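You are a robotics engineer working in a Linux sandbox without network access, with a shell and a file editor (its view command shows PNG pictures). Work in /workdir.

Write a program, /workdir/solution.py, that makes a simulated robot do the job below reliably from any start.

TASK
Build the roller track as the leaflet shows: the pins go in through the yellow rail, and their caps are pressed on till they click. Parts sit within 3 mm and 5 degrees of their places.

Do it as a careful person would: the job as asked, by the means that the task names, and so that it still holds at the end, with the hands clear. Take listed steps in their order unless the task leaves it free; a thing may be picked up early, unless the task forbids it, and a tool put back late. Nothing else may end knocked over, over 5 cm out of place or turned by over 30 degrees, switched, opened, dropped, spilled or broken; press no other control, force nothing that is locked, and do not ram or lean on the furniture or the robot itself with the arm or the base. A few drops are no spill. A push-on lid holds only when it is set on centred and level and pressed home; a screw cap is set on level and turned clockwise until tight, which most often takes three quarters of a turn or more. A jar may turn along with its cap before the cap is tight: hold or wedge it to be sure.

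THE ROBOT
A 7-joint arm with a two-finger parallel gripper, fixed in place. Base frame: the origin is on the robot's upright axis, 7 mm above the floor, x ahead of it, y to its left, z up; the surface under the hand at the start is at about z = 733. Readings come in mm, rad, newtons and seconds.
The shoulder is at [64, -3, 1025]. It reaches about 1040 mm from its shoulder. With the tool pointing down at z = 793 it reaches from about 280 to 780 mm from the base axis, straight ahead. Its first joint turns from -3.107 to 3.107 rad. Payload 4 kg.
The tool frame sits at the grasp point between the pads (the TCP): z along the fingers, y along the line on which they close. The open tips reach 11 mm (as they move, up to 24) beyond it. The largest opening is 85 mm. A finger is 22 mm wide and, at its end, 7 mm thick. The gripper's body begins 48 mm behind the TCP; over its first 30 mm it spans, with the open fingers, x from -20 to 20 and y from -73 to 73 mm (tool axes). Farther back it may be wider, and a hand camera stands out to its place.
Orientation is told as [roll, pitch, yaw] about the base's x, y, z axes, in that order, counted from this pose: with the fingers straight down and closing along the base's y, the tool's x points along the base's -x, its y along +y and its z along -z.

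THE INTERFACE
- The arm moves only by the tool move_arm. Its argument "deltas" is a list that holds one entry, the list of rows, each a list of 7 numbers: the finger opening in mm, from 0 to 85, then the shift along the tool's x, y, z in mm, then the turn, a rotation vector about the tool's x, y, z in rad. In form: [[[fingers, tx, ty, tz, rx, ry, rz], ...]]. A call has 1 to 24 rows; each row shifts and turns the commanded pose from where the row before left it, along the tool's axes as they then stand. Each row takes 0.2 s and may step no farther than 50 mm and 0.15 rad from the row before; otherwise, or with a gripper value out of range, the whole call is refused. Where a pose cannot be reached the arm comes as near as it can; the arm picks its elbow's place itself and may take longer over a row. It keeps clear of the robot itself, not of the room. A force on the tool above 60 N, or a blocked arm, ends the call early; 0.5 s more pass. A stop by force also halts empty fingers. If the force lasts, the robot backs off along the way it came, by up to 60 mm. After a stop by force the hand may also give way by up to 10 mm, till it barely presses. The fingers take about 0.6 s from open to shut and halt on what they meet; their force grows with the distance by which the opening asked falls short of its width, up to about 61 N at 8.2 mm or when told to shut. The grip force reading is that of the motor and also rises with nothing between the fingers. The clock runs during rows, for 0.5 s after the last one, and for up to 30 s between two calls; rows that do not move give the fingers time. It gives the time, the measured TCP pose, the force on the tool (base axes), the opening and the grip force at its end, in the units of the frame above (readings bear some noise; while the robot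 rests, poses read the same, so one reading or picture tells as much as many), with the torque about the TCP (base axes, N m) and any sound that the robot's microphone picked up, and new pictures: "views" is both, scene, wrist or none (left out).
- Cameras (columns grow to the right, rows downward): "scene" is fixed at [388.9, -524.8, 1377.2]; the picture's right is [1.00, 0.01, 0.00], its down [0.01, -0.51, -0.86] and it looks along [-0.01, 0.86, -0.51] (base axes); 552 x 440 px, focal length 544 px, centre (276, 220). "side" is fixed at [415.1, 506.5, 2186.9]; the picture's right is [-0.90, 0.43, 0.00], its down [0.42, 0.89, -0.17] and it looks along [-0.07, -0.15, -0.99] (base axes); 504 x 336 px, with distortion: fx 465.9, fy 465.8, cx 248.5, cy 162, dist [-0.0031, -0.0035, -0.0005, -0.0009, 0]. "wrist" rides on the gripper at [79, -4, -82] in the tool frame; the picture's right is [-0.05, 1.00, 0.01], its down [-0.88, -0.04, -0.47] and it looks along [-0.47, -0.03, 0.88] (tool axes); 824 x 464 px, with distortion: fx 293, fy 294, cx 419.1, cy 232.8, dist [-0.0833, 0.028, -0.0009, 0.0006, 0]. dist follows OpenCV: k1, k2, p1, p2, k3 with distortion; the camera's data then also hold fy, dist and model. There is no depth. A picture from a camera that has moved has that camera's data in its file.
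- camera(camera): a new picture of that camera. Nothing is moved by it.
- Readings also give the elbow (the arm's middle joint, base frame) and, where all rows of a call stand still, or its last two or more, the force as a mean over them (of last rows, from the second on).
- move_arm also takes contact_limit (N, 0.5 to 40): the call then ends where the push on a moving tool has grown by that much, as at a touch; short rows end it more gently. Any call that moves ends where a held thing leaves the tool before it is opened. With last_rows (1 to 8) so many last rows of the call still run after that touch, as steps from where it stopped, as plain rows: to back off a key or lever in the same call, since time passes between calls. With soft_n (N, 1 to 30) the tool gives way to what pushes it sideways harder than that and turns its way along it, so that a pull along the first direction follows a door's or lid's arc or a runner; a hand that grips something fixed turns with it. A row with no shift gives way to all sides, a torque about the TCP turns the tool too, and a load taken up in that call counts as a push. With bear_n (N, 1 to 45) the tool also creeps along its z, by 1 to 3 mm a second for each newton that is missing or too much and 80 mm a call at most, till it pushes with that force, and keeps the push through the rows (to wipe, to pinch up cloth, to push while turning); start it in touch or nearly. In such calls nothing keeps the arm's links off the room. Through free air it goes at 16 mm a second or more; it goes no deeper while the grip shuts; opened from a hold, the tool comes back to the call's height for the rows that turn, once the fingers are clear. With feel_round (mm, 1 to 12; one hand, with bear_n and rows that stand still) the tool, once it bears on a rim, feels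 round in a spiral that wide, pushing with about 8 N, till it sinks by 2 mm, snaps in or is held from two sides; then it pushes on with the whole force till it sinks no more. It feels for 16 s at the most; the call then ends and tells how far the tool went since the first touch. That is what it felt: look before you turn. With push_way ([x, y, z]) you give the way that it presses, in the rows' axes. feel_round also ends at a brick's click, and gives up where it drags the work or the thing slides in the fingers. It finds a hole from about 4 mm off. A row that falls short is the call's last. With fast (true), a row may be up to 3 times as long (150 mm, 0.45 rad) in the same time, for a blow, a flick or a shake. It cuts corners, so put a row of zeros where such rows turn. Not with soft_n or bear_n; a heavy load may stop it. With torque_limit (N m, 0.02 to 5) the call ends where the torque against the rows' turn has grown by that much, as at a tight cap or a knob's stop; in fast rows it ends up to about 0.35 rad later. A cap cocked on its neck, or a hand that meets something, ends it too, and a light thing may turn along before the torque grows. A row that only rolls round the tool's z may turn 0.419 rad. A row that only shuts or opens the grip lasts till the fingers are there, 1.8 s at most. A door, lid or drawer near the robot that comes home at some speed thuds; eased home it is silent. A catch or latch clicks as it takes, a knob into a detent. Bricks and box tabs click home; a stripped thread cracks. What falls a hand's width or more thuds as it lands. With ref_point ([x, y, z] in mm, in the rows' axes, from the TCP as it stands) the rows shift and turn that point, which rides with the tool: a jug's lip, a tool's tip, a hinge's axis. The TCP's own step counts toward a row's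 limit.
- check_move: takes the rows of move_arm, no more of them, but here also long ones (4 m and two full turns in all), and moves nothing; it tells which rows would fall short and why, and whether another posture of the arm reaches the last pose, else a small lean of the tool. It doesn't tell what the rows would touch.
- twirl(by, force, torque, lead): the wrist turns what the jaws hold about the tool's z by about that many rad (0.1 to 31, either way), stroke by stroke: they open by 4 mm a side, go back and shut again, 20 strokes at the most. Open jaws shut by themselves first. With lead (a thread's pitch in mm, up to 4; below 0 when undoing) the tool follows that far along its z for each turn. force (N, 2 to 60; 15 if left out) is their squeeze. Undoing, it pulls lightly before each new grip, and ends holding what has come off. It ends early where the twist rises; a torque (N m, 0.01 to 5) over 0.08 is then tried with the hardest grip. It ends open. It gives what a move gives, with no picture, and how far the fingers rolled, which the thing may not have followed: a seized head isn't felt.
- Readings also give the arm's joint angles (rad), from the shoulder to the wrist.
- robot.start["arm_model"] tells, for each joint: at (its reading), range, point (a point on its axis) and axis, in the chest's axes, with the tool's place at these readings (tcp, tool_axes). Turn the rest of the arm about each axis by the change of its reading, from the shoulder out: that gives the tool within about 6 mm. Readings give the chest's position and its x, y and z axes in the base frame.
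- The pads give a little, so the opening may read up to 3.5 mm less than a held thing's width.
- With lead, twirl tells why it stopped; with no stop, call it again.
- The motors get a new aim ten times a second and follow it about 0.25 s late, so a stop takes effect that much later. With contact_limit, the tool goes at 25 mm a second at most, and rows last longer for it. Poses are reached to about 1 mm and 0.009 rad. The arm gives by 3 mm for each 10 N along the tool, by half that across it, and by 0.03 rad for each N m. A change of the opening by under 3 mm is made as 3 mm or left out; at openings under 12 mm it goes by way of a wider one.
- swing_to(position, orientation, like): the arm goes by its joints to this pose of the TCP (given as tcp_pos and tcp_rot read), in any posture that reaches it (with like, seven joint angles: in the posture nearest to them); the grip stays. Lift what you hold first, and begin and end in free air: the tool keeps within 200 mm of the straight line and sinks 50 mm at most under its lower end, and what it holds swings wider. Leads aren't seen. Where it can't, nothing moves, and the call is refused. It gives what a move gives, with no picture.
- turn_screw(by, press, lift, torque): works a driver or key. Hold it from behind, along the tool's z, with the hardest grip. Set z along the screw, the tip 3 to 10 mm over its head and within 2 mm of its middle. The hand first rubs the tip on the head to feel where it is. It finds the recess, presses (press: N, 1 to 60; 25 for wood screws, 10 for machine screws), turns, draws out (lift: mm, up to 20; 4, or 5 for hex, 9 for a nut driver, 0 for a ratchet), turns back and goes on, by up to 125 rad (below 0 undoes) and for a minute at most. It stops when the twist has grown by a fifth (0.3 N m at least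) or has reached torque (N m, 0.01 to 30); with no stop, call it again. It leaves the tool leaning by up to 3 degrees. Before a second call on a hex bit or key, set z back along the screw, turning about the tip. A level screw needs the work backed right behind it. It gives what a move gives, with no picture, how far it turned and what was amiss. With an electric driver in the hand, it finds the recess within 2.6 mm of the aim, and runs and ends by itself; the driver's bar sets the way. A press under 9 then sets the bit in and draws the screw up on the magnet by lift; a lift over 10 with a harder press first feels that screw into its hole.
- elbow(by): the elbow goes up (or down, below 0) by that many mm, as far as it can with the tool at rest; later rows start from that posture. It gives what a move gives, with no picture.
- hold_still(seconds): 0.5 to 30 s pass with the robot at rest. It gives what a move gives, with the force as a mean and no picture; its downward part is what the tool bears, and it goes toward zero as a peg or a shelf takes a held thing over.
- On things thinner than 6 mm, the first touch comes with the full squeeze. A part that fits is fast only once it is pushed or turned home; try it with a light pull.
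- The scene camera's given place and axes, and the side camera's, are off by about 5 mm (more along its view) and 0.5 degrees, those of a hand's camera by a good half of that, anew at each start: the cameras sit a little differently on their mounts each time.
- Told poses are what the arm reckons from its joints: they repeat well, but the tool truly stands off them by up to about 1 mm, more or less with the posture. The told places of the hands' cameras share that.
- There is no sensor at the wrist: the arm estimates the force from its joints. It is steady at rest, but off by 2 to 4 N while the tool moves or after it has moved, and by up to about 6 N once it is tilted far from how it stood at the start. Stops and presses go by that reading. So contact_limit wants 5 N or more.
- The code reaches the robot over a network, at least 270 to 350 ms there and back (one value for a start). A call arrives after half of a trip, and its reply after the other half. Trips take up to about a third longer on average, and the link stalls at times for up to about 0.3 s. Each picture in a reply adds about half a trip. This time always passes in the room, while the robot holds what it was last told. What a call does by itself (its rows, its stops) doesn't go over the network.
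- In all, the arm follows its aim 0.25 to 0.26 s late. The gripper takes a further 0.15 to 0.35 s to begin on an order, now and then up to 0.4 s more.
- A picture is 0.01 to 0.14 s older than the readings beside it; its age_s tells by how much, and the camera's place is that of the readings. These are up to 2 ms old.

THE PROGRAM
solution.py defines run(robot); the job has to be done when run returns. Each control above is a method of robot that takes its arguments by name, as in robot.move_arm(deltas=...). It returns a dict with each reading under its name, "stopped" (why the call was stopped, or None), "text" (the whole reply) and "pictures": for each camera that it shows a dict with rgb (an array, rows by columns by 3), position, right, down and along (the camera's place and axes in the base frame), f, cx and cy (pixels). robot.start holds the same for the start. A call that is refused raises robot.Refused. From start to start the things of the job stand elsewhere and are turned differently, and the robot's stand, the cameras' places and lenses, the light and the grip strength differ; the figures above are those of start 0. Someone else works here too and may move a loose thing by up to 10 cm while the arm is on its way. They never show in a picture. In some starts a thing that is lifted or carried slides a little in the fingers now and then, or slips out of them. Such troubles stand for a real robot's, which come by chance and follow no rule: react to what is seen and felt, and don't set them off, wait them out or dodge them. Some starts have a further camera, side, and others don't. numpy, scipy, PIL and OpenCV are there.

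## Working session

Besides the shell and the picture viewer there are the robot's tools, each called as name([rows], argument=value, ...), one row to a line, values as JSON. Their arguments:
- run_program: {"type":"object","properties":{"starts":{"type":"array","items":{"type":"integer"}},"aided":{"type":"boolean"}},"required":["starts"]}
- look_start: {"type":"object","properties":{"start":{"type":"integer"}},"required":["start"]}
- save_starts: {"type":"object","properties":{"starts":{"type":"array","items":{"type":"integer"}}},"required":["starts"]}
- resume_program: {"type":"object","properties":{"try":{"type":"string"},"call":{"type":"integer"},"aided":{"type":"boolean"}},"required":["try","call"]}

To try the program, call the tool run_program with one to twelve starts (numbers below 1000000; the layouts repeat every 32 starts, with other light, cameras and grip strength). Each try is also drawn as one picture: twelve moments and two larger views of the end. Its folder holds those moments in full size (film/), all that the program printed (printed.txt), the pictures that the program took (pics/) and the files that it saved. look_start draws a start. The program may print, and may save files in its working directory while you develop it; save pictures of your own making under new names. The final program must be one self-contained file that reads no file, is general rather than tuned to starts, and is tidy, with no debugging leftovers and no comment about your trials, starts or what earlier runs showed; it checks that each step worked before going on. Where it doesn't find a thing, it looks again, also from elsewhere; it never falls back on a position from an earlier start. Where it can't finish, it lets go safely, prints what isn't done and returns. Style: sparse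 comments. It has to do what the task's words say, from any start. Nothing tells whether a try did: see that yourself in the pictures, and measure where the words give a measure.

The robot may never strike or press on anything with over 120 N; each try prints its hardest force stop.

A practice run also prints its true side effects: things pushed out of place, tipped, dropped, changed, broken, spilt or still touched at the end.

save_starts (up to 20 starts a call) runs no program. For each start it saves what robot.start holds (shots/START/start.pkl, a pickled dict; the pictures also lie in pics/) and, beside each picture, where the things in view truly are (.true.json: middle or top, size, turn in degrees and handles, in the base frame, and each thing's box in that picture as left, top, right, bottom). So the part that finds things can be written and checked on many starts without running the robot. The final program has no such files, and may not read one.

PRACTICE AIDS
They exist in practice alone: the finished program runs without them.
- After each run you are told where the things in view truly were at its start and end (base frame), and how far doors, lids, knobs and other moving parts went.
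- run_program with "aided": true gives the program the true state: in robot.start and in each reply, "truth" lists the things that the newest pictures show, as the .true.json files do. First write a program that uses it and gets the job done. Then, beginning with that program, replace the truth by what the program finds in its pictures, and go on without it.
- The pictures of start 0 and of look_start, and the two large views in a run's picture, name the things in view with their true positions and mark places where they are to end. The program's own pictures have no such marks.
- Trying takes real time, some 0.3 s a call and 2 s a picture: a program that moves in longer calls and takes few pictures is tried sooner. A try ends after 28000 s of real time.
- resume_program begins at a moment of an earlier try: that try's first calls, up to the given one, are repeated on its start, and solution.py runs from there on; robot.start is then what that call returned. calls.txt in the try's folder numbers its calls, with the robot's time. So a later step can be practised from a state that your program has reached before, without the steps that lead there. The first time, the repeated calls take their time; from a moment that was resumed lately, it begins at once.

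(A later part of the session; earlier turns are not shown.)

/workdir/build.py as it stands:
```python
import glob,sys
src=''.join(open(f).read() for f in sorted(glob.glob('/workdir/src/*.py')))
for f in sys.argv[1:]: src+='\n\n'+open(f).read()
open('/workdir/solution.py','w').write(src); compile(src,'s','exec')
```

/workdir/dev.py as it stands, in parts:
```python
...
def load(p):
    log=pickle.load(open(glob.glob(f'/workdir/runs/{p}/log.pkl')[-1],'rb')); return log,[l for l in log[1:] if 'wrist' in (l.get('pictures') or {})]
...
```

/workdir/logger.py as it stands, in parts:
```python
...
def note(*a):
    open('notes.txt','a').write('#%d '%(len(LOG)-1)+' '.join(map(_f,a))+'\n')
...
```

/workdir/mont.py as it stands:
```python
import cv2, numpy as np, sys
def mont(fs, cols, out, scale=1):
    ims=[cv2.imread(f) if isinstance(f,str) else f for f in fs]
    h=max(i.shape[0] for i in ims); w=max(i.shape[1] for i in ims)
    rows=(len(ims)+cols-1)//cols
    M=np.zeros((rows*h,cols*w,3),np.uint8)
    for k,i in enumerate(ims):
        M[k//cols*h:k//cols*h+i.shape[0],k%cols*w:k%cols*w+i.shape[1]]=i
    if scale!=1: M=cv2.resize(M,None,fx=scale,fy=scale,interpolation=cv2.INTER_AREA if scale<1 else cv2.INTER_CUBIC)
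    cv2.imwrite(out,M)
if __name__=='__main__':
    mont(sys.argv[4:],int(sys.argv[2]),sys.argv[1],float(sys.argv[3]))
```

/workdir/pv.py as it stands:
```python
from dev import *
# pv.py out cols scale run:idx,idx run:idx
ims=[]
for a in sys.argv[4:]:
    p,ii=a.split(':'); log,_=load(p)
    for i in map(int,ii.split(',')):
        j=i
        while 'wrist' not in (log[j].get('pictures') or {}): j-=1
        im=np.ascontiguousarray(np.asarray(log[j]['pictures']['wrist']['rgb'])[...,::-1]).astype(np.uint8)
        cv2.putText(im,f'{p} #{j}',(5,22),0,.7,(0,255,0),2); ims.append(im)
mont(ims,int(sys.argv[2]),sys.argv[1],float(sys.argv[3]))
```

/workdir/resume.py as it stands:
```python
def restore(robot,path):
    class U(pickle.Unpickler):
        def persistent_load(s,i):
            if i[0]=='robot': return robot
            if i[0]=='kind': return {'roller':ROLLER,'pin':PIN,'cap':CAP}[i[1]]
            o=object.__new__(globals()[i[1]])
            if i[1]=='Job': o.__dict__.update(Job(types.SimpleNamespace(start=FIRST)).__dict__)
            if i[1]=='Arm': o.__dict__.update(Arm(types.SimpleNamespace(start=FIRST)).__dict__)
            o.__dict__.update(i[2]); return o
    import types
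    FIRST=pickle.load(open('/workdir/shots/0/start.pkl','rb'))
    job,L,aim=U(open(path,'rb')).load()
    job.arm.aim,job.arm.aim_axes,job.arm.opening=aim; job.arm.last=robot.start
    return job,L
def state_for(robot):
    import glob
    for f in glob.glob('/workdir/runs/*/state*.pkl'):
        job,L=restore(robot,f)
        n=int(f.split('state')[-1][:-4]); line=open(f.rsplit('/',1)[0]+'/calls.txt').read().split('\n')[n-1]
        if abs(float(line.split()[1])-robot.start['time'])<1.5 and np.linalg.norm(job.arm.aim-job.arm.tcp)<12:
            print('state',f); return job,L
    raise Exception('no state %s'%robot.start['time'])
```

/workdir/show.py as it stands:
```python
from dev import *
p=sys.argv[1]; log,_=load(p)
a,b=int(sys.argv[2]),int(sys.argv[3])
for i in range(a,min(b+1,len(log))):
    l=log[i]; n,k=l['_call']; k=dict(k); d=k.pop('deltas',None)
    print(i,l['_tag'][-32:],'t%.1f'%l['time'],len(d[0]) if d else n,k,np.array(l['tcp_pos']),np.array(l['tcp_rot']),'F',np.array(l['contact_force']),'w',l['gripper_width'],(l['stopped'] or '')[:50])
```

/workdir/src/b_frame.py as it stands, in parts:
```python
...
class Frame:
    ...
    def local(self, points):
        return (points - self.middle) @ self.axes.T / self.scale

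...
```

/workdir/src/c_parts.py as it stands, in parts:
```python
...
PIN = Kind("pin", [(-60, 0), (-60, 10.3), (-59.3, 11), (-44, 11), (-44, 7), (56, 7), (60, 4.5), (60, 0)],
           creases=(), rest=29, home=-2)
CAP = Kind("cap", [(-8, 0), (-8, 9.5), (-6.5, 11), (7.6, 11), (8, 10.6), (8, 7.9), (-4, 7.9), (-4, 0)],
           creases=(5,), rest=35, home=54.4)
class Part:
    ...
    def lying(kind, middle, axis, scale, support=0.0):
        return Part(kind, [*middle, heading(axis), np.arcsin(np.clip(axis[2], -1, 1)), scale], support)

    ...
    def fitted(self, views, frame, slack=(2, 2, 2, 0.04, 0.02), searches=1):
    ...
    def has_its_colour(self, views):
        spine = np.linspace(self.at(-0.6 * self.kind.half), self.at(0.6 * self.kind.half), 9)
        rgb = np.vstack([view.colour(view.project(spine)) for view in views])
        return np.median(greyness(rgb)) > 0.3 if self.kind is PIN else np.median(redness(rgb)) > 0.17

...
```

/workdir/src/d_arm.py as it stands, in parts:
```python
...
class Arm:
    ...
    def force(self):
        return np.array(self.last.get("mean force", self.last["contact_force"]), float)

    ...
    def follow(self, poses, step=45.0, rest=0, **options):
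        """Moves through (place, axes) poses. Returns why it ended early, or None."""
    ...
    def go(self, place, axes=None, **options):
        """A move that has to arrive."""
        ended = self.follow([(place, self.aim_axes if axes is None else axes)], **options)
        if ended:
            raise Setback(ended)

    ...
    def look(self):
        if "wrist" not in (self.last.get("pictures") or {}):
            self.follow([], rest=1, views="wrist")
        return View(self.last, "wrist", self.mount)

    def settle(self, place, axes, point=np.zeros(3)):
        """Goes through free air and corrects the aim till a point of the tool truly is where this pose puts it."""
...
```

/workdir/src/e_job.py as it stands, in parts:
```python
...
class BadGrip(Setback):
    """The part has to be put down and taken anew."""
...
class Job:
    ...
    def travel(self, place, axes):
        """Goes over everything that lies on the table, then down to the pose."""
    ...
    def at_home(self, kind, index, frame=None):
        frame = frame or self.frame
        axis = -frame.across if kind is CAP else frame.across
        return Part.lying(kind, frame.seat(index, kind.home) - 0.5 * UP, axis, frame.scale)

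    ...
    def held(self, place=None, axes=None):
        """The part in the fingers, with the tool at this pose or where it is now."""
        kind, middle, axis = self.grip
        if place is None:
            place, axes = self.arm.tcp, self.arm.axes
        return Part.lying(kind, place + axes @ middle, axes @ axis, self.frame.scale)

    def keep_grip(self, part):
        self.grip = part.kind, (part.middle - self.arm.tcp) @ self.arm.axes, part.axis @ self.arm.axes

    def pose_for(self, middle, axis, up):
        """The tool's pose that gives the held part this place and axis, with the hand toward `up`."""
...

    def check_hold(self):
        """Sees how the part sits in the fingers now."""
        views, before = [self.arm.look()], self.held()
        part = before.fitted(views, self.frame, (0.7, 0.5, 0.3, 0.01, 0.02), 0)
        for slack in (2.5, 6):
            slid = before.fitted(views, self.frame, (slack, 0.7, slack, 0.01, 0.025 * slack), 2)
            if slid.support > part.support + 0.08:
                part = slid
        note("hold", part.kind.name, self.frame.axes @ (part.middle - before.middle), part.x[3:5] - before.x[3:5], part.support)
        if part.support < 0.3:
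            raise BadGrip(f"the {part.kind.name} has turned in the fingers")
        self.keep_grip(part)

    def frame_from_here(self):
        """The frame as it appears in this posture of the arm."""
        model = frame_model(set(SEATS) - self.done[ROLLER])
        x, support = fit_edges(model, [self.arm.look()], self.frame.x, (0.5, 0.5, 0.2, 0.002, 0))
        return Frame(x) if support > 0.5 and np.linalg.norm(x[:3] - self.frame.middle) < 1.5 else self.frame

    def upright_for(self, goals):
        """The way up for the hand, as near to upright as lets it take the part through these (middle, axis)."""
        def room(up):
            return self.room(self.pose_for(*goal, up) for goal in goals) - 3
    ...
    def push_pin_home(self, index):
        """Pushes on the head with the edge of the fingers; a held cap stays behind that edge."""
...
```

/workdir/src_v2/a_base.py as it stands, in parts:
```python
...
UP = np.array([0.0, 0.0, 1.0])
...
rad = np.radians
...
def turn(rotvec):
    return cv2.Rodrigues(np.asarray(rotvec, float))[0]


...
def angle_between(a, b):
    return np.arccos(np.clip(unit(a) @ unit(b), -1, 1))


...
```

View /workdir/v/a.png

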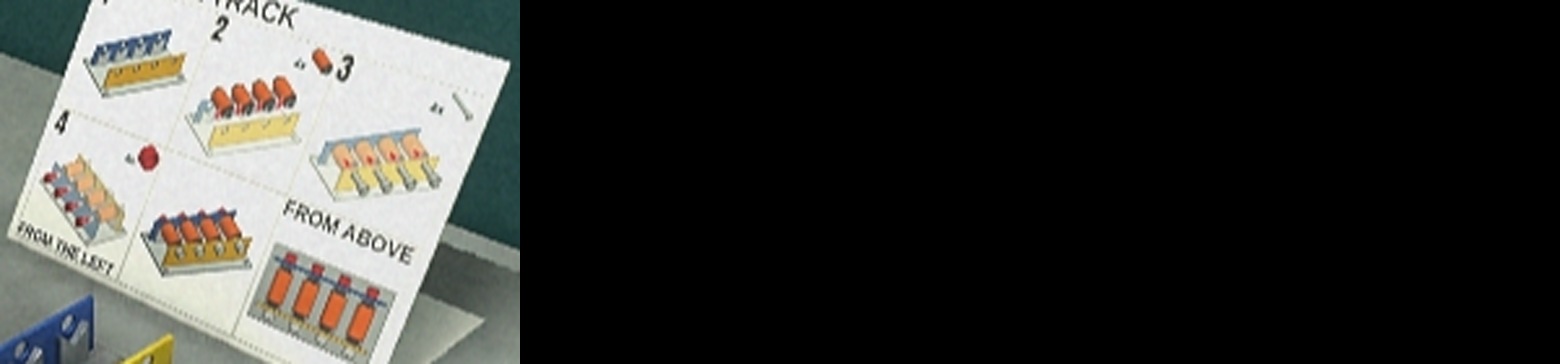

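```bash
cd /workdir && (python3 state.py 021_start4 284 & python3 state.py 021_start44 338; wait); ls -la runs/*/state*.pkl
cat > x3.py <<'E'
def hook(self,index,frame,up,pitch=0):
    arm,tilt=self.arm,rad(25)
    def hooked(tilt, up):
        axis = -frame.across * np.cos(tilt) - up * np.sin(tilt)
        over = up * np.cos(tilt) - frame.across * np.sin(tilt)
        rest = self.at_home(PIN, index, frame).at(PIN.half - 6.3) + 7 * frame.scale * up
        return rest - frame.scale * (7.4 * axis + 7.3 * over), axis
    place, axes = self.pose_for(*hooked(tilt, up), up)
    arm.go(place + 9 * frame.across + 20 * up, axes, step=10)
    arm.settle(place + 9 * frame.across + 1.5 * up, axes)
    arm.clicks=0
    arm.go(place + 1.5 * up, step=3, rest=2)
    arm.go(place - 3.5 * up, step=2, rest=2)
    poses = [self.pose_for(*hooked(angle, up), up) for angle in np.linspace(tilt, 0, 9)[1:]]
    arm.follow([(place - 3.5 * up, axes) for place, axes in poses], rest=2)
def trial(self,frame,up,kind,k,load,pitch):
    arm,ahead=self.arm,-frame.across
    side=np.cross(up,ahead); centre=self.held().at(4.5)
    def pose(advance,shift,tilt):
        axis=turn(tilt+pitch*side)@ahead
        return self.pose_for(centre+advance*ahead+shift-4.5*frame.scale*axis,axis,up)
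    adv=lambda:(self.held().at(4.5)-centre)@ahead
    out=[]; advance=0
    def rec(): out.append('%.1f/%.0f'%(adv(),-arm.force@ahead))
    if kind=='orbit':
        def at(a,p): return pose(a,load*(np.cos(p)*side+.75*np.sin(p)*up),k*np.cross(np.sin(p)*side-np.cos(p)*up,ahead))
        p=-np.pi/2
        arm.go(*at(0,p),step=5)
        for rev in range(7):
            arm.follow([at(advance+min(6.6*k*d,2.0),p+d) for d in np.linspace(0,2*np.pi,13)[1:]])
            rec(); advance=adv()
            if arm.clicks: break
    else:
        angle=0
        for stroke in range(10):
            way=(-1)**stroke
            if kind=='pull' and stroke>=2:
                arm.go(*pose(advance-1.5,0*side,angle*up),step=5,rest=2); advance=adv()
            arm.go(*pose(advance,way*load*side,angle*up),step=5,rest=2)
            goal=-k*way; advance+=7*abs(goal-angle); angle=goal
            arm.go(*pose(advance,way*load*side,angle*up),rest=2)
            rec(); advance=adv()
            if arm.clicks: break
    note(kind,k,load,pitch,'SNAP' if arm.clicks else '----',len(out),' '.join(out),'gap',frame.local(self.held().at(8))[1]-46,frame.axes@arm.force)
    arm.go(*pose(advance,0*side,0*up),step=4,rest=1)
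    arm.follow([pose(-22,0*side,0*up)],step=4,rest=2)
    if adv()>-15: note('not off',frame.axes@arm.force); arm.follow([pose(-32,0*side,0*up)],step=4,rest=2)
    return arm.clicks
def _run(robot):
    job,L=state_for(robot)
    index,up=L['index'],L['up']; arm=job.arm
    job.check_hold(); frame=job.frame_from_here()
    home=arm.aim,arm.aim_axes
    for v in VARIANTS:
        hook(job,index,frame,up)
        ok=trial(job,frame,up,*v)
        arm.go(arm.aim+24*UP)
        job.push_pin_home(index)
        job.travel(*home); job.check_hold()
VARIANTS=[('rock',.1,12,0),('orbit',.04,12,0),('orbit',.07,12,0),('orbit',.1,12,0),('rock',.17,12,0),('pull',.1,12,0),('pull',.17,12,0),('rock',.1,20,0)]
E
python3 build.py logger.py resume.py x3.py
```

```text
-rw-r--r-- 1 agent agent 30981777 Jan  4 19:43 runs/021_start4/state284.pkl
-rw-r--r-- 1 agent agent 30981938 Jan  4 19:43 runs/021_start44/state338.pkl
```

resume_program(try="021_start4", call=284, aided=true)

```text
start 4: the program ran to its end; ended at 1102 s after 273 calls; force stops 1, the hardest at 60 N; side effects: track cap is still touched; picture: runs/022_start4/film.png
truly, at the start (base frame, mm): roller middle [210.0, 417.0, 781.0], turned 50.0 degrees; axle pin middle [627.0, 161.0, 774.0], turned -62.0 degrees; roller middle [250.0, 460.0, 781.0], turned 50.0 degrees; axle pin middle [671.0, 184.0, 774.0], turned -62.0 degrees; roller middle [291.0, 503.0, 781.0], turned 50.0 degrees; axle pin middle [715.0, 207.0, 774.0], turned -62.0 degrees; roller middle [332.0, 545.0, 781.0], turned 50.0 degrees; axle pin middle [759.0, 230.0, 774.0], turned -62.0 degrees; axle cap middle [350.0, 336.0, 781.0], turned -113.0 degrees; axle cap middle [369.0, 378.0, 781.0], turned -113.0 degrees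; axle cap middle [387.0, 419.0, 781.0], turned -113.0 degrees; axle cap middle [406.0, 461.0, 781.0], turned -113.0 degrees; cap board middle [378.0, 398.0, 761.0], turned -24.0 degrees; pin board middle [690.0, 202.0, 759.0], turned -62.0 degrees
truly, at the end (base frame, mm): roller middle [550.0, 352.0, 790.0], turned 47.0 degrees; axle pin middle [552.0, 350.0, 790.0], turned 47.0 degrees; roller middle [514.0, 313.0, 790.0], turned -133.0 degrees; axle pin middle [516.0, 311.0, 790.0], turned -133.0 degrees; roller middle [477.0, 274.0, 790.0], turned 47.0 degrees; axle pin middle [479.0, 272.0, 790.0], turned 47.0 degrees; roller middle [441.0, 236.0, 790.0], turned -133.0 degrees; axle pin middle [443.0, 234.0, 790.0], turned 47.0 degrees; axle cap middle [498.0, 402.0, 840.0], turned 122.0 degrees; axle cap middle [368.0, 377.0, 781.0], turned -112.0 degrees; axle cap middle [387.0, 418.0, 781.0], turned -112.0 degrees; axle cap middle [405.0, 460.0, 781.0], turned -111.0 degrees; cap board middle [377.0, 397.0, 761.0], turned -24.0 degrees; roller board middle [270.0, 481.0, 761.0], turned -44.0 degrees; leaflet middle [704.0, 564.0, 873.0], turned -42.0 degrees; pin board middle [689.0, 202.0, 759.0], turned -62.0 degrees
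state /workdir/runs/021_start4/state284.pkl
calls 274 pics 17 time 1101.5 cpu 2
```

```bash
cd /workdir && grep -v "row 13" runs/022_start4/notes.txt | cut -c1-220
```

```text
#0 hold cap [0.11 0.24 0.02] [-0.00 0.00] 0.83
#15 rock 0.10 12 0 SNAP 5 0.6/0 1.6/-1 2.4/1 3.4/-3 4.6/0 gap 0.61 [-22.9 0.42 8.0]
#17   !! _run>trial None {'heard': 'pop'}
#23 pushed 0.12 [0.38 -1.3 0.20]
#28 hold cap [0.29 0.21 0.01] [0.00 0.00] 0.79
#38 orbit 0.04 12 0 SNAP 3 1.7/0 3.2/2 4.0/-0 gap 0.64 [-8.8 -0.14 10.2]
#40   !! _run>trial None {'heard': 'pop'}
#46 pushed 0.15 [-0.68 -3.7 -0.80]
#51 hold cap [-0.14 0.84 2.4] [0.00 0.04] 0.85
#60 orbit 0.07 12 0 SNAP 3 2.3/2 2.8/2 2.9/1 gap 1.52 [-7.7 1.3 9.8]
#62   !! _run>trial None {'heard': 'pop'}
#68 pushed 0.02 [-0.31 -2.9 0.10]
#73 hold cap [-0.07 -0.27 0.03] [0.00 0.01] 0.76
#85 orbit 0.10 12 0 SNAP 3 2.2/0 2.2/3 2.9/2 gap 0.97 [-6.7 1.6 13.5]
#87   !! _run>trial None {'heard': 'pop'}
#93 pushed -0.07 [0.20 -2.6 -1.1]
#98 hold cap [-0.02 0.05 2.2] [-0.00 0.10] 0.81
#123 rock 0.17 12 0 ---- 10 1.0/-0 2.6/-1 2.6/2 3.0/1 2.9/3 3.1/1 2.8/4 3.5/1 2.6/3 3.3/1 gap 1.72 [21.2 0.74 -4.8]
#131 pushed -0.08 [-0.39 -9.8 -1.1]
#136 hold cap [-0.08 6.7 6.7] [0.00 0.00] 0.42
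#172 pull 0.10 12 0 ---- 10 -3.9/6 -5.7/5 -7.6/4 -5.9/1 -7.6/5 -6.3/2 -7.8/3 -6.3/-1 -8.6/3 -7.1/-1 gap 17.60 [-1.4 -0.88 0.47]
#180 pushed 0.13 [1.0 -1.8 1.0]
#185 hold cap [-0.12 -0.26 0.88] [-0.00 0.02] 0.47
#193   !! _run>hook stopped in row 5: the force on the tool passed its limit at  
#221 pull 0.17 12 0 ---- 10 0.4/-1 0.3/3 0.5/3 0.4/2 0.3/1 0.6/0 0.5/2 0.4/3 0.5/2 0.4/2 gap 13.16 [-0.42 2.1 -0.36]
#229 pushed -0.00 [0.97 -2.8 -2.5]
#234 hold cap [0.10 -4.6 13.1] [0.00 0.06] 0.55
#260 rock 0.10 20 0 ---- 10 0.1/1 -2.1/6 -0.2/-0 -2.6/6 -0.7/-0 -2.5/4 -0.8/-0 -2.7/5 -0.2/-1 -2.5/6 gap 8.96 [-1.9 6.4 1.7]
#268 pushed 0.08 [0.86 -1.8 -0.40]
#273 hold cap [-0.30 -7.0 6.6] [-0.00 -0.14] 0.61
```

```bash
cd /workdir && python3 - <<'E'
import re
s=open('src/e_job.py').read()
a=s.index('    def check_hold(self):'); b=s.index('    def frame_from_here')
s=s[:a]+'''    def check_hold(self):
        """Sees how the part sits in the fingers now; it may have slid up between them, or turned."""
        arm, frame, before = self.arm, self.frame, self.held()
        views, kind = [arm.look()], before.kind
        part = before.fitted(views, frame, (0.7, 0.5, 0.3, 0.01, 0.02), 0)
        others = [before.fitted(views, frame, (slack, 0.7, slack, 0.01, 0.025 * slack), 2) for slack in (2.5, 6)]
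        if max(other.support for other in others + [part]) < 0.65:
            others += [Part.lying(kind, before.middle - back * arm.axes[:, 2], turn(angle * arm.axes[:, 1]) @ before.axis,
                                  frame.scale).fitted(views, frame, (5, 0.7, 5, 0.01, 0.15), 2)
                       for back in (0, 12, 24, 36, 48)
                       for angle in rad(range(-75, 91, 30) if kind is CAP else (-20, 0, 20))]
        slid = max(others, key=lambda other: other.support * other.has_its_colour(views))
        if slid.support > part.support + 0.1:
            part = slid
        note("hold", part.kind.name, self.frame.axes @ (part.middle - before.middle), part.x[3:5] - before.x[3:5], part, arm.width)
        if part.support < 0.45 or not part.has_its_colour(views):
            raise BadGrip(f"the {kind.name} is not seen between the fingers")
        self.keep_grip(part)
        if angle_between(part.axis, before.axis) > 0.6:
            raise BadGrip(f"the {kind.name} has turned in the fingers")

'''+s[b:]
open('src/e_job.py','w').write(s)
s=open('x3.py').read()
s=s[:s.rindex('VARIANTS=')]+"VARIANTS=[('orbit',.04,12,0),('orbit',.025,12,0),('orbit',.04,12,.05),('orbit',.04,12,-.05),('orbit',.04,8,0),('orbit',.04,17,0),('orbit',.055,12,0),('orbit',.04,12,.1),('orbit',.04,12,-.1),('rock',.1,12,0)]\n"
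open('x3.py','w').write(s)
E
grep -h "hold pin\|hold roller" runs/021*/notes.txt runs/018*/notes.txt | awk '{print $3,$NF}' | sort | awk '{a[$1]=a[$1]" "$2} END{for(k in a)print k,a[k]}'
python3 build.py logger.py resume.py x3.py
```

```text
roller  0.71 0.75 0.76 0.76 0.76 0.77 0.77 0.77 0.78 0.78 0.79 0.79 0.80 0.80 0.80 0.81 0.81 0.82 0.82 0.82 0.82 0.82 0.82 0.82 0.83 0.83 0.84 0.84 0.84 0.84 0.84 0.84 0.84 0.84 0.85 0.85 0.85 0.85 0.86 0.86 0.86 0.87 0.89 0.89
pin  0.39 0.43 0.44 0.57 0.62 0.64 0.66 0.69 0.70 0.70 0.70 0.71 0.72 0.72 0.74 0.74 0.75 0.75 0.75 0.76 0.76 0.77 0.78 0.78 0.78 0.79 0.79 0.80 0.80 0.80 0.80 0.81 0.81 0.82 0.84 0.85 0.85 0.86 0.86 0.86 0.87 0.87 0.87 0.88 0.91
```

resume_program(try="021_start4", call=284, aided=true)

```text
start 4: the program ran to its end; ended at 1131 s after 264 calls; force stops 0; side effects: track cap is still touched; picture: runs/023_start4/film.png
truly, at the start (base frame, mm): roller middle [210.0, 417.0, 781.0], turned 50.0 degrees; axle pin middle [627.0, 161.0, 774.0], turned -62.0 degrees; roller middle [250.0, 460.0, 781.0], turned 50.0 degrees; axle pin middle [671.0, 184.0, 774.0], turned -62.0 degrees; roller middle [291.0, 503.0, 781.0], turned 50.0 degrees; axle pin middle [715.0, 207.0, 774.0], turned -62.0 degrees; roller middle [332.0, 545.0, 781.0], turned 50.0 degrees; axle pin middle [759.0, 230.0, 774.0], turned -62.0 degrees; axle cap middle [350.0, 336.0, 781.0], turned -113.0 degrees; axle cap middle [369.0, 378.0, 781.0], turned -113.0 degrees; axle cap middle [387.0, 419.0, 781.0], turned -113.0 degrees; axle cap middle [406.0, 461.0, 781.0], turned -113.0 degrees; cap board middle [378.0, 398.0, 761.0], turned -24.0 degrees; pin board middle [690.0, 202.0, 759.0], turned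 -62.0 degrees
truly, at the end (base frame, mm): roller middle [550.0, 352.0, 790.0], turned 47.0 degrees; axle pin middle [552.0, 350.0, 790.0], turned 47.0 degrees; roller middle [514.0, 313.0, 790.0], turned -133.0 degrees; axle pin middle [516.0, 311.0, 790.0], turned -133.0 degrees; roller middle [477.0, 274.0, 790.0], turned 47.0 degrees; axle pin middle [479.0, 272.0, 790.0], turned 47.0 degrees; roller middle [441.0, 236.0, 790.0], turned -133.0 degrees; axle pin middle [443.0, 234.0, 790.0], turned 47.0 degrees; axle cap middle [499.0, 400.0, 820.0], turned 90.0 degrees; axle cap middle [368.0, 377.0, 781.0], turned -112.0 degrees; axle cap middle [387.0, 418.0, 781.0], turned -112.0 degrees; axle cap middle [405.0, 460.0, 781.0], turned -111.0 degrees; cap board middle [377.0, 397.0, 761.0], turned -24.0 degrees; roller board middle [270.0, 481.0, 761.0], turned -44.0 degrees; leaflet middle [704.0, 564.0, 873.0], turned -42.0 degrees; pin board middle [689.0, 202.0, 759.0], turned -62.0 degrees
state /workdir/runs/021_start4/state284.pkl
calls 265 pics 21 time 1130.3 cpu 2
```

resume_program(try="021_start44", call=338, aided=true)

```text
start 44: the program crashed; ended at 764 s after 48 calls; force stops 0; side effects: track cap is still touched; picture: runs/024_start44/film.png
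truly, at the start (base frame, mm): roller middle [540.0, 110.0, 770.0], turned -136.0 degrees; axle pin middle [171.0, 475.0, 764.0], turned -85.0 degrees; roller middle [584.0, 150.0, 770.0], turned -137.0 degrees; axle pin middle [204.0, 513.0, 764.0], turned -52.0 degrees; roller middle [628.0, 190.0, 770.0], turned -135.0 degrees; axle pin middle [250.0, 541.0, 764.0], turned -160.0 degrees; roller middle [672.0, 231.0, 770.0], turned -136.0 degrees; axle pin middle [270.0, 587.0, 764.0], turned 2.0 degrees; axle cap middle [300.0, 297.0, 770.0], turned -149.0 degrees; axle cap middle [325.0, 335.0, 770.0], turned -125.0 degrees; axle cap middle [350.0, 373.0, 770.0], turned -125.0 degrees; axle cap middle [375.0, 411.0, 770.0], turned 4.0 degrees; roller board middle [606.0, 170.0, 750.0], turned -47.0 degrees; cap board middle [337.0, 354.0, 750.0], turned -33.0 degrees
truly, at the end (base frame, mm): roller middle [507.0, 347.0, 779.0], turned -140.0 degrees; axle pin middle [509.0, 344.0, 780.0], turned -140.0 degrees; roller middle [465.0, 312.0, 779.0], turned 40.0 degrees; axle pin middle [467.0, 310.0, 780.0], turned 40.0 degrees; roller middle [424.0, 277.0, 779.0], turned -140.0 degrees; axle pin middle [426.0, 275.0, 780.0], turned -140.0 degrees; roller middle [383.0, 243.0, 779.0], turned 40.0 degrees; axle pin middle [385.0, 240.0, 780.0], turned 40.0 degrees; axle cap middle [474.0, 386.0, 780.0], turned 40.0 degrees; axle cap middle [421.0, 366.0, 852.0], turned 116.0 degrees; axle cap middle [350.0, 372.0, 770.0], turned -126.0 degrees; axle cap middle [375.0, 411.0, 770.0], turned 8.0 degrees; cap board middle [337.0, 353.0, 750.0], turned -33.0 degrees; pin board middle [215.0, 537.0, 748.0], turned -41.0 degrees; roller board middle [606.0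, 170.0, 750.0], turned -48.0 degrees; leaflet middle [737.0, 476.0, 879.0], turned -59.0 degrees
state /workdir/runs/021_start44/state338.pkl
calls 49 pics 5 time 763.6 cpu 1
Traceback (most recent call last):
  File "solution.py", line 1469, in run
    try: _run(r)
         ~~~~^^^
  File "solution.py", line 1557, in _run
    job.travel(*home); job.check_hold()
                       ~~~~~~~~~~~~~~^^
  File "solution.py", line 1142, in check_hold
    raise BadGrip(f"the {kind.name} has turned in the fingers")
<run_path>.BadGrip: the cap has turned in the fingers
```

```bash
cd /workdir && for r in 023_start4 024_start44; do grep -v "row 13\|pushed\|pop" runs/$r/notes.txt | cut -c1-220; done
```

```text
#0 hold cap [0.09 0.22 0.01] [-0.00 0.00] <499,400,813.5 y317 s0 @0.84 err[-0.68 -0.39 -0.48]> 20.90
#10 orbit 0.04 12 0 SNAP 4 1.5/0 2.6/-1 3.7/-1 4.6/0 gap 0.60 [-8.3 0.20 8.6]
#23 hold cap [-0.03 -0.08 -0.01] [0.00 0.00] <500,401,813.5 y317 s1 @0.73 err[-0.59 0.21 -0.55]> 20.90
#36 orbit 0.03 12 0 ---- 7 0.8/0 1.7/-0 2.9/-0 3.8/2 3.8/1 3.9/1 3.9/1 gap 0.44 [-7.7 1.4 9.6]
#49 hold cap [0.19 0.12 0.02] [0.00 0.00] <499,400,813.7 y317 s0 @0.74 err[-0.99 -0.25 -1.3]> 20.90
#59 orbit 0.04 12 0.05 SNAP 4 0.9/-0 2.3/-1 3.5/1 4.3/2 gap 0.57 [-10.5 2.0 11.0]
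#72 hold cap [0.03 0.40 3.2] [0.00 0.12] <500,400,816.9 y317 s7 @0.85 err[-1.1 0.63 -1.1]> 20.50
#84 orbit 0.04 12 -0.05 SNAP 6 1.6/-1 2.7/-1 3.5/1 4.1/-1 3.9/0 4.1/1 gap 1.18 [-10.0 0.75 10.7]
#97 hold cap [-0.14 -0.05 -0.02] [-0.00 -0.00] <500,401,818.2 y317 s7 @0.88 err[-0.65 0.22 -1.8]> 20.50
#110 orbit 0.04 8 0 SNAP 6 1.7/0 3.3/-1 3.4/2 3.3/1 3.4/1 3.7/2 gap 0.87 [-5.8 1.5 5.8]
#123 hold cap [0.03 -0.21 0.03] [0.00 0.01] <499,401,816.7 y317 s8 @0.71 err[-0.67 0.40 -1.3]> 20.50
#136 orbit 0.04 17 0 SNAP 4 0.8/0 1.9/1 3.1/-0 3.9/-0 gap 1.20 [-12.0 -0.11 15.8]
#149 hold cap [-0.15 0.06 1.3] [-0.00 0.06] <499,400,818.0 y317 s12 @0.83 err[-1.2 0.04 -0.95]> 20.20
#158 orbit 0.06 12 0 SNAP 3 2.5/2 3.5/2 3.9/2 gap 0.62 [-7.4 2.2 10.1]
#171 hold cap [0.22 5.6 -6.2] [0.00 -0.03] <496,403,811.9 y317 s10 @0.83 err[-6.1 0.10 -7.1]> 20.20
#184 orbit 0.04 12 0.10 ---- 7 -3.1/6 -3.5/4 -3.4/1 -3.6/2 -3.5/1 -3.4/2 -3.4/1 gap 11.39 [-1.6 0.69 0.30]
#197 hold cap [0.43 0.84 0.15] [0.00 0.01] <495,405,812.2 y317 s10 @0.78 err[-6.6 0.60 -7.8]> 20.20
#212 orbit 0.04 12 -0.10 ---- 7 -0.1/4 -0.0/3 -0.2/3 -0.3/2 -0.3/3 -0.2/0 -0.3/2 gap 9.47 [-2.7 2.5 0.70]
#225 hold cap [-0.38 -0.35 -0.04] [0.00 0.01] <495,405,812.9 y317 s11 @0.83 err[-6.7 -0.02 -7.1]> 20.20
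#251 rock 0.10 12 0 ---- 10 -0.6/1 -0.6/1 -0.3/1 -0.5/2 -0.5/1 -0.5/1 -0.6/2 -0.7/3 -0.6/2 -0.8/1 gap 9.51 [-0.26 1.5 -0.73]
#264 hold cap [0.24 0.15 0.04] [0.00 0.01] <494,405,812.4 y317 s11 @0.84 err[-6.7 0.26 -7.6]> 20.20
#0 hold cap [-0.24 0.02 -0.02] [-0.00 0.00] <419,365,803.7 y310 s-2 @0.82 err[0.80 -0.32 -0.29]> 21.30
#10 orbit 0.04 12 0 SNAP 4 2.4/-2 4.0/1 5.0/1 5.4/1 gap -0.38 [-8.3 1.1 12.5]
#23 hold cap [0.54 -0.12 2.8] [0.00 -0.05] <419,366,807.4 y310 s-5 @0.91 err[0.17 -0.82 0.40]> 20.50
#35 orbit 0.03 12 0 SNAP 4 0.8/2 1.6/3 2.8/3 4.3/1 gap -0.34 [-10.7 1.0 12.1]
#48 hold cap [0.10 -7.8 38.6] [0.01 1.4] <425,359,844.9 y311 s73 @0.71 err[7.8 -1.2 -7.1]> 18.60
```

```bash
cd /workdir && python3 show.py 024_start44 1 48 | awk '{print $1,$2,$3,$4,$(NF-1),$NF}' | column -c 200; python3 pv.py v/a.png 2 1 023_start4:0,149,171 024_start44:23
```

```text
bash: column: command not found
```

View /workdir/v/a.png

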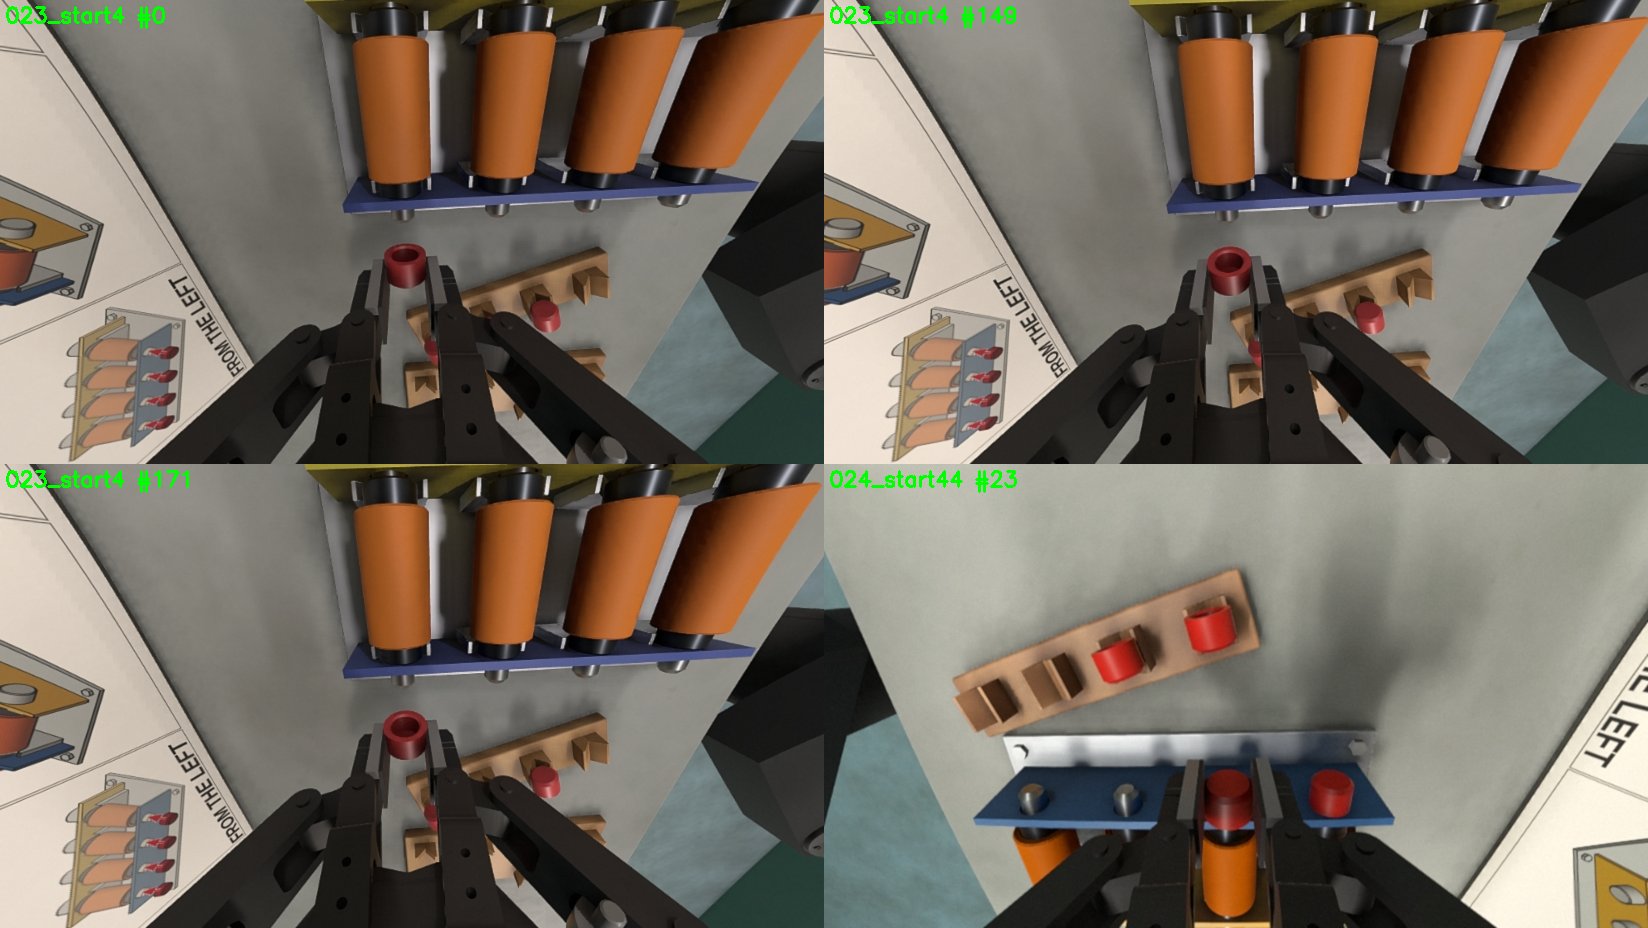

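```bash
cd /workdir && cat > widths.py <<'E'
from dev import *
for p in sys.argv[1:]:
    log,_=load(p); w0=None
    for i,l in enumerate(log[1:],1):
        n,k=l['_call']
        if n!='move_arm': continue
        cmd=k['deltas'][0][-1][0]; w=l['gripper_width']
        held=w>cmd+3 and w>10
        if held and w0 is not None and abs(w-w0)>0.2: print(p,i,l['_tag'][-30:],w0,'->',w,l.get('heard') or '')
        w0=w if held else None
E
python3 widths.py 024_start44 021_start44 021_start4 021_start15 | cut -c1-90; grep -n -B14 -A16 "SETBACK the pin does not" runs/021_start15/notes.txt | cut -c1-210 | head -90
```

```text
024_start44 2 _run>hook>settle>go 21.3 -> 20.5 
024_start44 41 _run>push_pin_home>travel>go 20.5 -> 18.6 
021_start44 147 insert_pin>push_to 21.3 -> 20.9 
021_start44 179 insert_pin>push_to 21.3 -> 20.9 
021_start44 212 insert_pin>push_to 21.3 -> 20.9 
021_start44 274 press_cap>travel 21.3 -> 20.5 
021_start44 317 press_cap>rock_on>go 20.5 -> 20.9 snap
021_start44 318 press_cap>rock_on>go 20.9 -> 20.5 
021_start44 340 press_cap>settle>go 21.3 -> 20.5 
021_start44 429 press_cap>rock_on>go 20.5 -> 20.9 snap
021_start44 430 press_cap>rock_on>go 20.9 -> 20.5 
021_start44 449 press_cap>travel 21.3 -> 19.4 
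021_start44 544 press_cap>travel>rise>go 21.3 -> 20.5 
021_start44 602 press_cap>rock_on>go 20.5 -> 20.9 
021_start44 606 press_cap>rock_on>go 20.9 -> 20.5 
021_start44 646 press_cap>rock_on>go 21.3 -> 21.7 snap
021_start44 647 press_cap>rock_on>go 21.7 -> 21.3 
021_start4 210 insert_pin>travel 20.9 -> 20.5 
021_start4 450 press_cap>travel 20.9 -> 20.5 
021_start15 357 insert_pin>push_to 21.1 -> 20.8 
021_start15 445 press_cap>rock_on>go 21.1 -> 20.8 
021_start15 478 press_cap>go 21.1 -> 20.8 
33-#128 home roller 2 [-0.04 0.01 0.00] 0.64
34-#128 home roller 1 [0.07 -0.56 0.00] 0.61
35-#128 home roller 0 [0.52 -0.19 0.00] 0.58
36-#128 guesses pin ((0.21 [150.9 567.3]) (0.26 [222.9 579.3]) (0.26 [268.9 599.3]) (0.25 [314.9 619.3]) (0.13 [494.5 653.9]))
37-#134 seen pin [150.9 567.3 768.2] (<150,570,759.7 y114 s-2 @0.64 err[-0.22 -0.67 -0.31]> <221,584,767.3 y115 s1 @0.68 err[-0.61 -0.48 -0.70]> <266,604,767.6 y115 s0 @0.66 err[0.02 -0.97 -0.41]>)
38-#136 pick pin <150,571,760.3 y114 s-3 @0.59 err[0.48 -0.77 0.29]> 0.52
39-#136 grasp [114.4 0.00 -17.5] 0
40-#139 grip 20.80 21.06 61.00 [-0.09 -1.2 -6.0] [-0.98 -2.2 8.0]
41-#145 hold pin [-0.00 0.18 0.09] [0.00 -0.00] 0.44
42-#147 pin in 0.97 (0 0) [-2.6 -13.4 -0.80]
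43-#152 pin in 9.06 (0 3) [-2.4 -4.9 0.90]
44-#154 pin in 6.49 (0 -3) [-1.6 -7.4 0.40]
45-#157 pin in 7.70 (3 0) [-1.1 -5.7 2.3]
46-#160 pin in 7.49 (-3 0) [-1.6 -7.2 2.0]
47:#161 SETBACK the pin does not go in
48-#164 hold pin [-0.26 4.0 -2.2] [-0.00 0.09] 0.43
49-#168 pin in 13.77 (0 0) [-0.99 0.03 0.30]
50-#169   !! insert_pin>push_to stopped in row 7: the force on the tool changed by as much a 
51-#169 pin in 15.14 () [-2.0 1.1 0.00]
52-#170   !! insert_pin>push_to stopped in row 7: the force on the tool changed by as much a 
53-#170 pin in 14.07 () [0.22 0.35 -2.8]
54:#171 SETBACK the pin does not go in
55-#178 put back <149,572,759.8 y115 s0 @0.00>
56-#187    id 0.23 <220,584,767.3 y114 s-0 @0.57 err[0.40 -0.26 -0.69]> True
57-#187    id 1 <160,562,749.5 y115 s2 @0.37> False
58-#187 seen pin [149.5 571.0 760.3] (<220,584,767.3 y114 s-0 @0.57 err[0.40 -0.26 -0.69]> <265,605,767.8 y114 s-0 @0.64 err[0.61 -0.74 -0.24]>)
59-#193    id 0.23 <265,605,767.5 y114 s-0 @0.57 err[0.61 -0.46 -0.48]> True
60-#193    id 0.22 <311,625,767.4 y114 s-0 @0.57 err[0.41 0.03 -0.65]> True
61-#193 seen pin [220.1 584.5 767.3] (<220,584,767.8 y114 s0 @0.65 err[0.31 0.17 -0.21]> <265,605,767.5 y114 s-0 @0.57 err[0.61 -0.46 -0.48]> <311,625,767.4 y114 s-0 @0.57 err[0.41 0.03 -0.65]>)
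62-#195 pick pin <220,584,768.0 y114 s0 @0.65 err[0.33 0.10 0.03]> 0.68
63-#195 grasp [114.2 0.00 -20.2] 0
64-#198 grip 20.80 21.06 61.10 [0.22 0.67 0.64] [-3.0 -0.07 0.02]
65-#203 hold pin [-0.13 -0.03 -0.04] [-0.00 -0.01] 0.78
66-#208 pin in 14.30 (0 0) [0.04 1.1 -0.10]
67-#209 pin in 98.79 () [-0.68 0.73 -1.3]
68-#216   !! insert_pin>push_pin_home stopped in row 13: the force on the tool changed by as much  
69-#216 pushed 0.13 [-1.3 -0.39 -1.2]
70-#225    id 0.20 <311,625,768.1 y114 s-0 @0.54 err[0.05 0.36 0.11]> True
```

```bash
cd /workdir && sed -n 88,135p runs/021_start15/notes.txt | cut -c1-200; python3 show.py 021_start15 136 146 | cut -c1-200; python3 pv.py v/a.png 2 1 021_start15:136,145,164,187,320,350; python3 - <<'E'
from dev import *
log,_=load('021_start15')
for i in (136,145,164,174,187):
    print(i,[(t['centre'],t.get('tilt'),t['yaw']) for t in log[i].get('truth',[]) if t['name']=='axle pin'])
E
```

```text
#281 pushed -0.05 [-0.33 -8.5 1.3]
#290    id 0.13 <511,659,747.3 y118 s-0 @0.49> True
#290 seen pin [494.5 653.9 768.2] ()
#303 guesses pin ((0.24 [196.7 472.7]) (0.18 [363.8 281.8]) (0.14 [401.7 326.2]))
#309 seen pin [196.7 472.7 768.2] (<198,467,755.2 y294 s-9 @0.67 err[0.18 0.52 0.15]>)
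#311 pick pin <197,467,755.0 y294 s-9 @0.61 err[-0.06 0.55 -0.04]> 0.47
#311 grasp [-65.7 0.00 -11.3] 0
#314   !! pick>close_on stopped in row 1: the force on the tool changed by as much a 
#314 met [-0.16 -0.24 5.8]
#316 SETBACK the fingers met something beside the pin
#323    id 0.25 <198,467,754.5 y294 s-9 @0.60 err[0.12 0.66 -0.53]> True
#323 seen pin [197.5 467.0 755.2] (<198,467,754.5 y294 s-9 @0.60 err[0.12 0.66 -0.53]>)
#325 pick pin <198,467,754.6 y294 s-9 @0.58 err[0.15 0.66 -0.43]> 0.64
#325 grasp [-64.3 -8.9 -11.1] 0
#328   !! pick>close_on stopped in row 1: the force on the tool changed by as much a 
#328 met [-0.01 -0.10 5.1]
#330 SETBACK the fingers met something beside the pin
#337    id 0.25 <198,467,754.4 y294 s-9 @0.60 err[0.29 0.66 -0.63]> True
#337 seen pin [197.7 467.2 754.5] (<198,467,754.4 y294 s-9 @0.60 err[0.29 0.66 -0.63]>)
#339 pick pin <198,467,754.2 y294 s-9 @0.55 err[0.32 0.61 -0.76]> 0.52
#339 grasp [-67.0 8.9 -11.0] 0
#345 grip 21.10 21.06 60.40 [-0.03 0.98 -1.2] [-0.83 -1.2 2.2]
#351 hold pin [0.08 0.34 0.06] [-0.00 0.00] 0.57
#356 pin in 14.20 (0 0) [-2.5 -0.06 -0.60]
#357 pin in 97.95 () [3.0 0.19 -2.6]
#364   !! insert_pin>push_pin_home stopped in row 13: the force on the tool changed by as much  
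#364 pushed 0.17 [-0.66 1.6 -0.10]
#371 home pin 3 [0.13 0.12 0.00] 0.75
#371 home roller 3 [-0.21 1.2 0.00] 0.71
#371 home pin 2 [-0.12 0.23 0.00] 0.71
#371 home roller 2 [-0.01 1.1 0.00] 0.68
#371 home pin 1 [0.13 0.31 0.00] 0.72
#371 home roller 1 [-0.22 1.1 0.00] 0.71
#371 home pin 0 [-0.16 0.38 0.00] 0.70
#371 home roller 0 [0.12 0.93 0.00] 0.76
#371 guesses cap ((0.42 [213.3 389.3]) (0.45 [256.2 406.2]) (0.42 [306.2 418.2]) (0.41 [356.2 430.2]) (0.27 [404.2 354.2]) (0.19 [442.1 393.5]))
#377 seen cap [213.3 389.3 774.0] (<209,386,772.5 y105 s0 @0.63 err[-0.34 -0.06 -0.51]> <259,399,772.4 y105 s0 @0.62 err[-0.15 -0.67 -0.63]> <308,413,772.4 y285 s-0 @0.73 err[-0.78 0.28 -0.63]>)
#379 pick cap <209,386,772.5 y105 s0 @0.62 err[-0.42 -0.06 -0.52]> 0.65
#379 grasp [-74.6 0.00 0.03] 0
#383 grip 21.10 21.06 61.00 [0.44 -0.29 -0.44] [-2.4 -0.27 0.09]
#388 hold cap [0.38 0.76 -1.7] [-0.00 0.03] 0.82
#393 rests [0.51 -0.08 -1.7] [0.42 2.1 3.4]
#394 level [0.59 -0.35 -2.3] [-0.61 1.9 2.4]
#397 rock 0 cmd 0.70 now [0.76 -0.57 0.30] gap 4.07 [-17.3 1.7 8.6] 21.10 
#400 rock 1 cmd 2.00 now [-1.2 -1.6 0.83] gap 2.96 [12.6 2.5 -3.7] 21.10 
#403 rock 2 cmd 3.00 now [0.39 -2.3 0.29] gap 2.26 [-19.3 2.1 8.9] 21.10 
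#406 rock 3 cmd 3.70 now [-1.1 -2.1 0.61] gap 2.45 [12.9 3.1 -1.3] 21.10 
#409 rock 4 cmd 3.50 now [0.60 -2.9 0.08] gap 1.67 [-19.1 3.3 9.1] 21.10 SNAP
136 pick>travel>go t272.0 3 {'views': 'wrist'} [180.6 501.6 827.1] [-0.   -0.31  2.  ] F [-0.4 -1.9 -0.4] w 45.1 
137 pick>close_on>settle>go t274.1 4 {} [177.2 510.7 803.8] [-0.   -0.31  2.  ] F [-1.3 -0.8 -0.8] w 29.1 
138 pick>close_on t276.2 1 {'contact_limit': 8} [175.7 517.2 782.6] [-0.01 -0.31  1.99] F [ 0.5 -0.6  3.5] w 29.1 
139 pick>close_on>jaws t278.3 3 {} [175.7 516.2 785.8] [-0.01 -0.31  2.  ] F [-1.9 -2.9  9.8] w 20.8 
140 pick>go t279.8 3 {} [173.8 516.9 791.4] [-0.  -0.3  2. ] F [-2.1 -0.1 -1.6] w 20.8 
141 pick>go t281.1 2 {} [180.  503.  827.7] [-0.  -0.3  2. ] F [-1.9  0.3 -3.7] w 20.8 
142 insert_pin>travel>rise>go t282.5 1 {} [180.5 502.6 848.7] [ 0.  -0.3  2. ] F [-1.8  0.1 -3.5] w 20.8 
143 insert_pin>travel t288.9 24 {} [579.8 342.9 848.6] [ 0.   -0.26  2.33] F [-1.8  0.6 -1.8] w 20.8 
144 insert_pin>travel t290.6 4 {} [634.1 283.4 848.2] [ 0.   -0.28  2.38] F [-0.7 -0.3 -2.9] w 20.8 
145 insert_pin>travel>go t292.0 2 {'views': 'wrist'} [634.3 283.7 830.9] [ 0.   -0.28  2.38] F [-1.5  0.5 -3.7] w 20.8 
146 insert_pin>settle>go t293.6 3 {} [627.6 290.6 815.7] [ 0.   -0.28  2.38] F [-1.5 -0.2 -1.6] w 20.8 
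136 [([149.0, 570.0, 760.0], 92, 114.0), ([220.0, 584.0, 768.0], 90, -68.0), ([265.0, 604.0, 768.0], 90, -68.0), ([311.0, 625.0, 768.0], 90, -68.0)]
145 [([590.0, 322.0, 803.0], 95, 63.0), ([220.0, 584.0, 768.0], 90, 24.0), ([265.0, 604.0, 768.0], 90, 24.0), ([311.0, 625.0, 768.0], 90, 24.0)]
164 [([594.0, 321.0, 787.0], 112, 96.0), ([220.0, 584.0, 768.0], 90, 24.0), ([265.0, 604.0, 768.0], 90, 24.0), ([311.0, 625.0, 768.0], 90, 24.0)]
174 [([197.0, 466.0, 812.0], 107, 81.0), ([220.0, 584.0, 768.0], 90, 24.0), ([265.0, 604.0, 768.0], 90, 24.0), ([311.0, 625.0, 768.0], 90, 24.0)]
187 [([197.0, 467.0, 755.0], 99, 61.0), ([220.0, 584.0, 768.0], 90, 24.0), ([265.0, 604.0, 768.0], 90, 24.0), ([311.0, 625.0, 768.0], 90, 23.0)]
```

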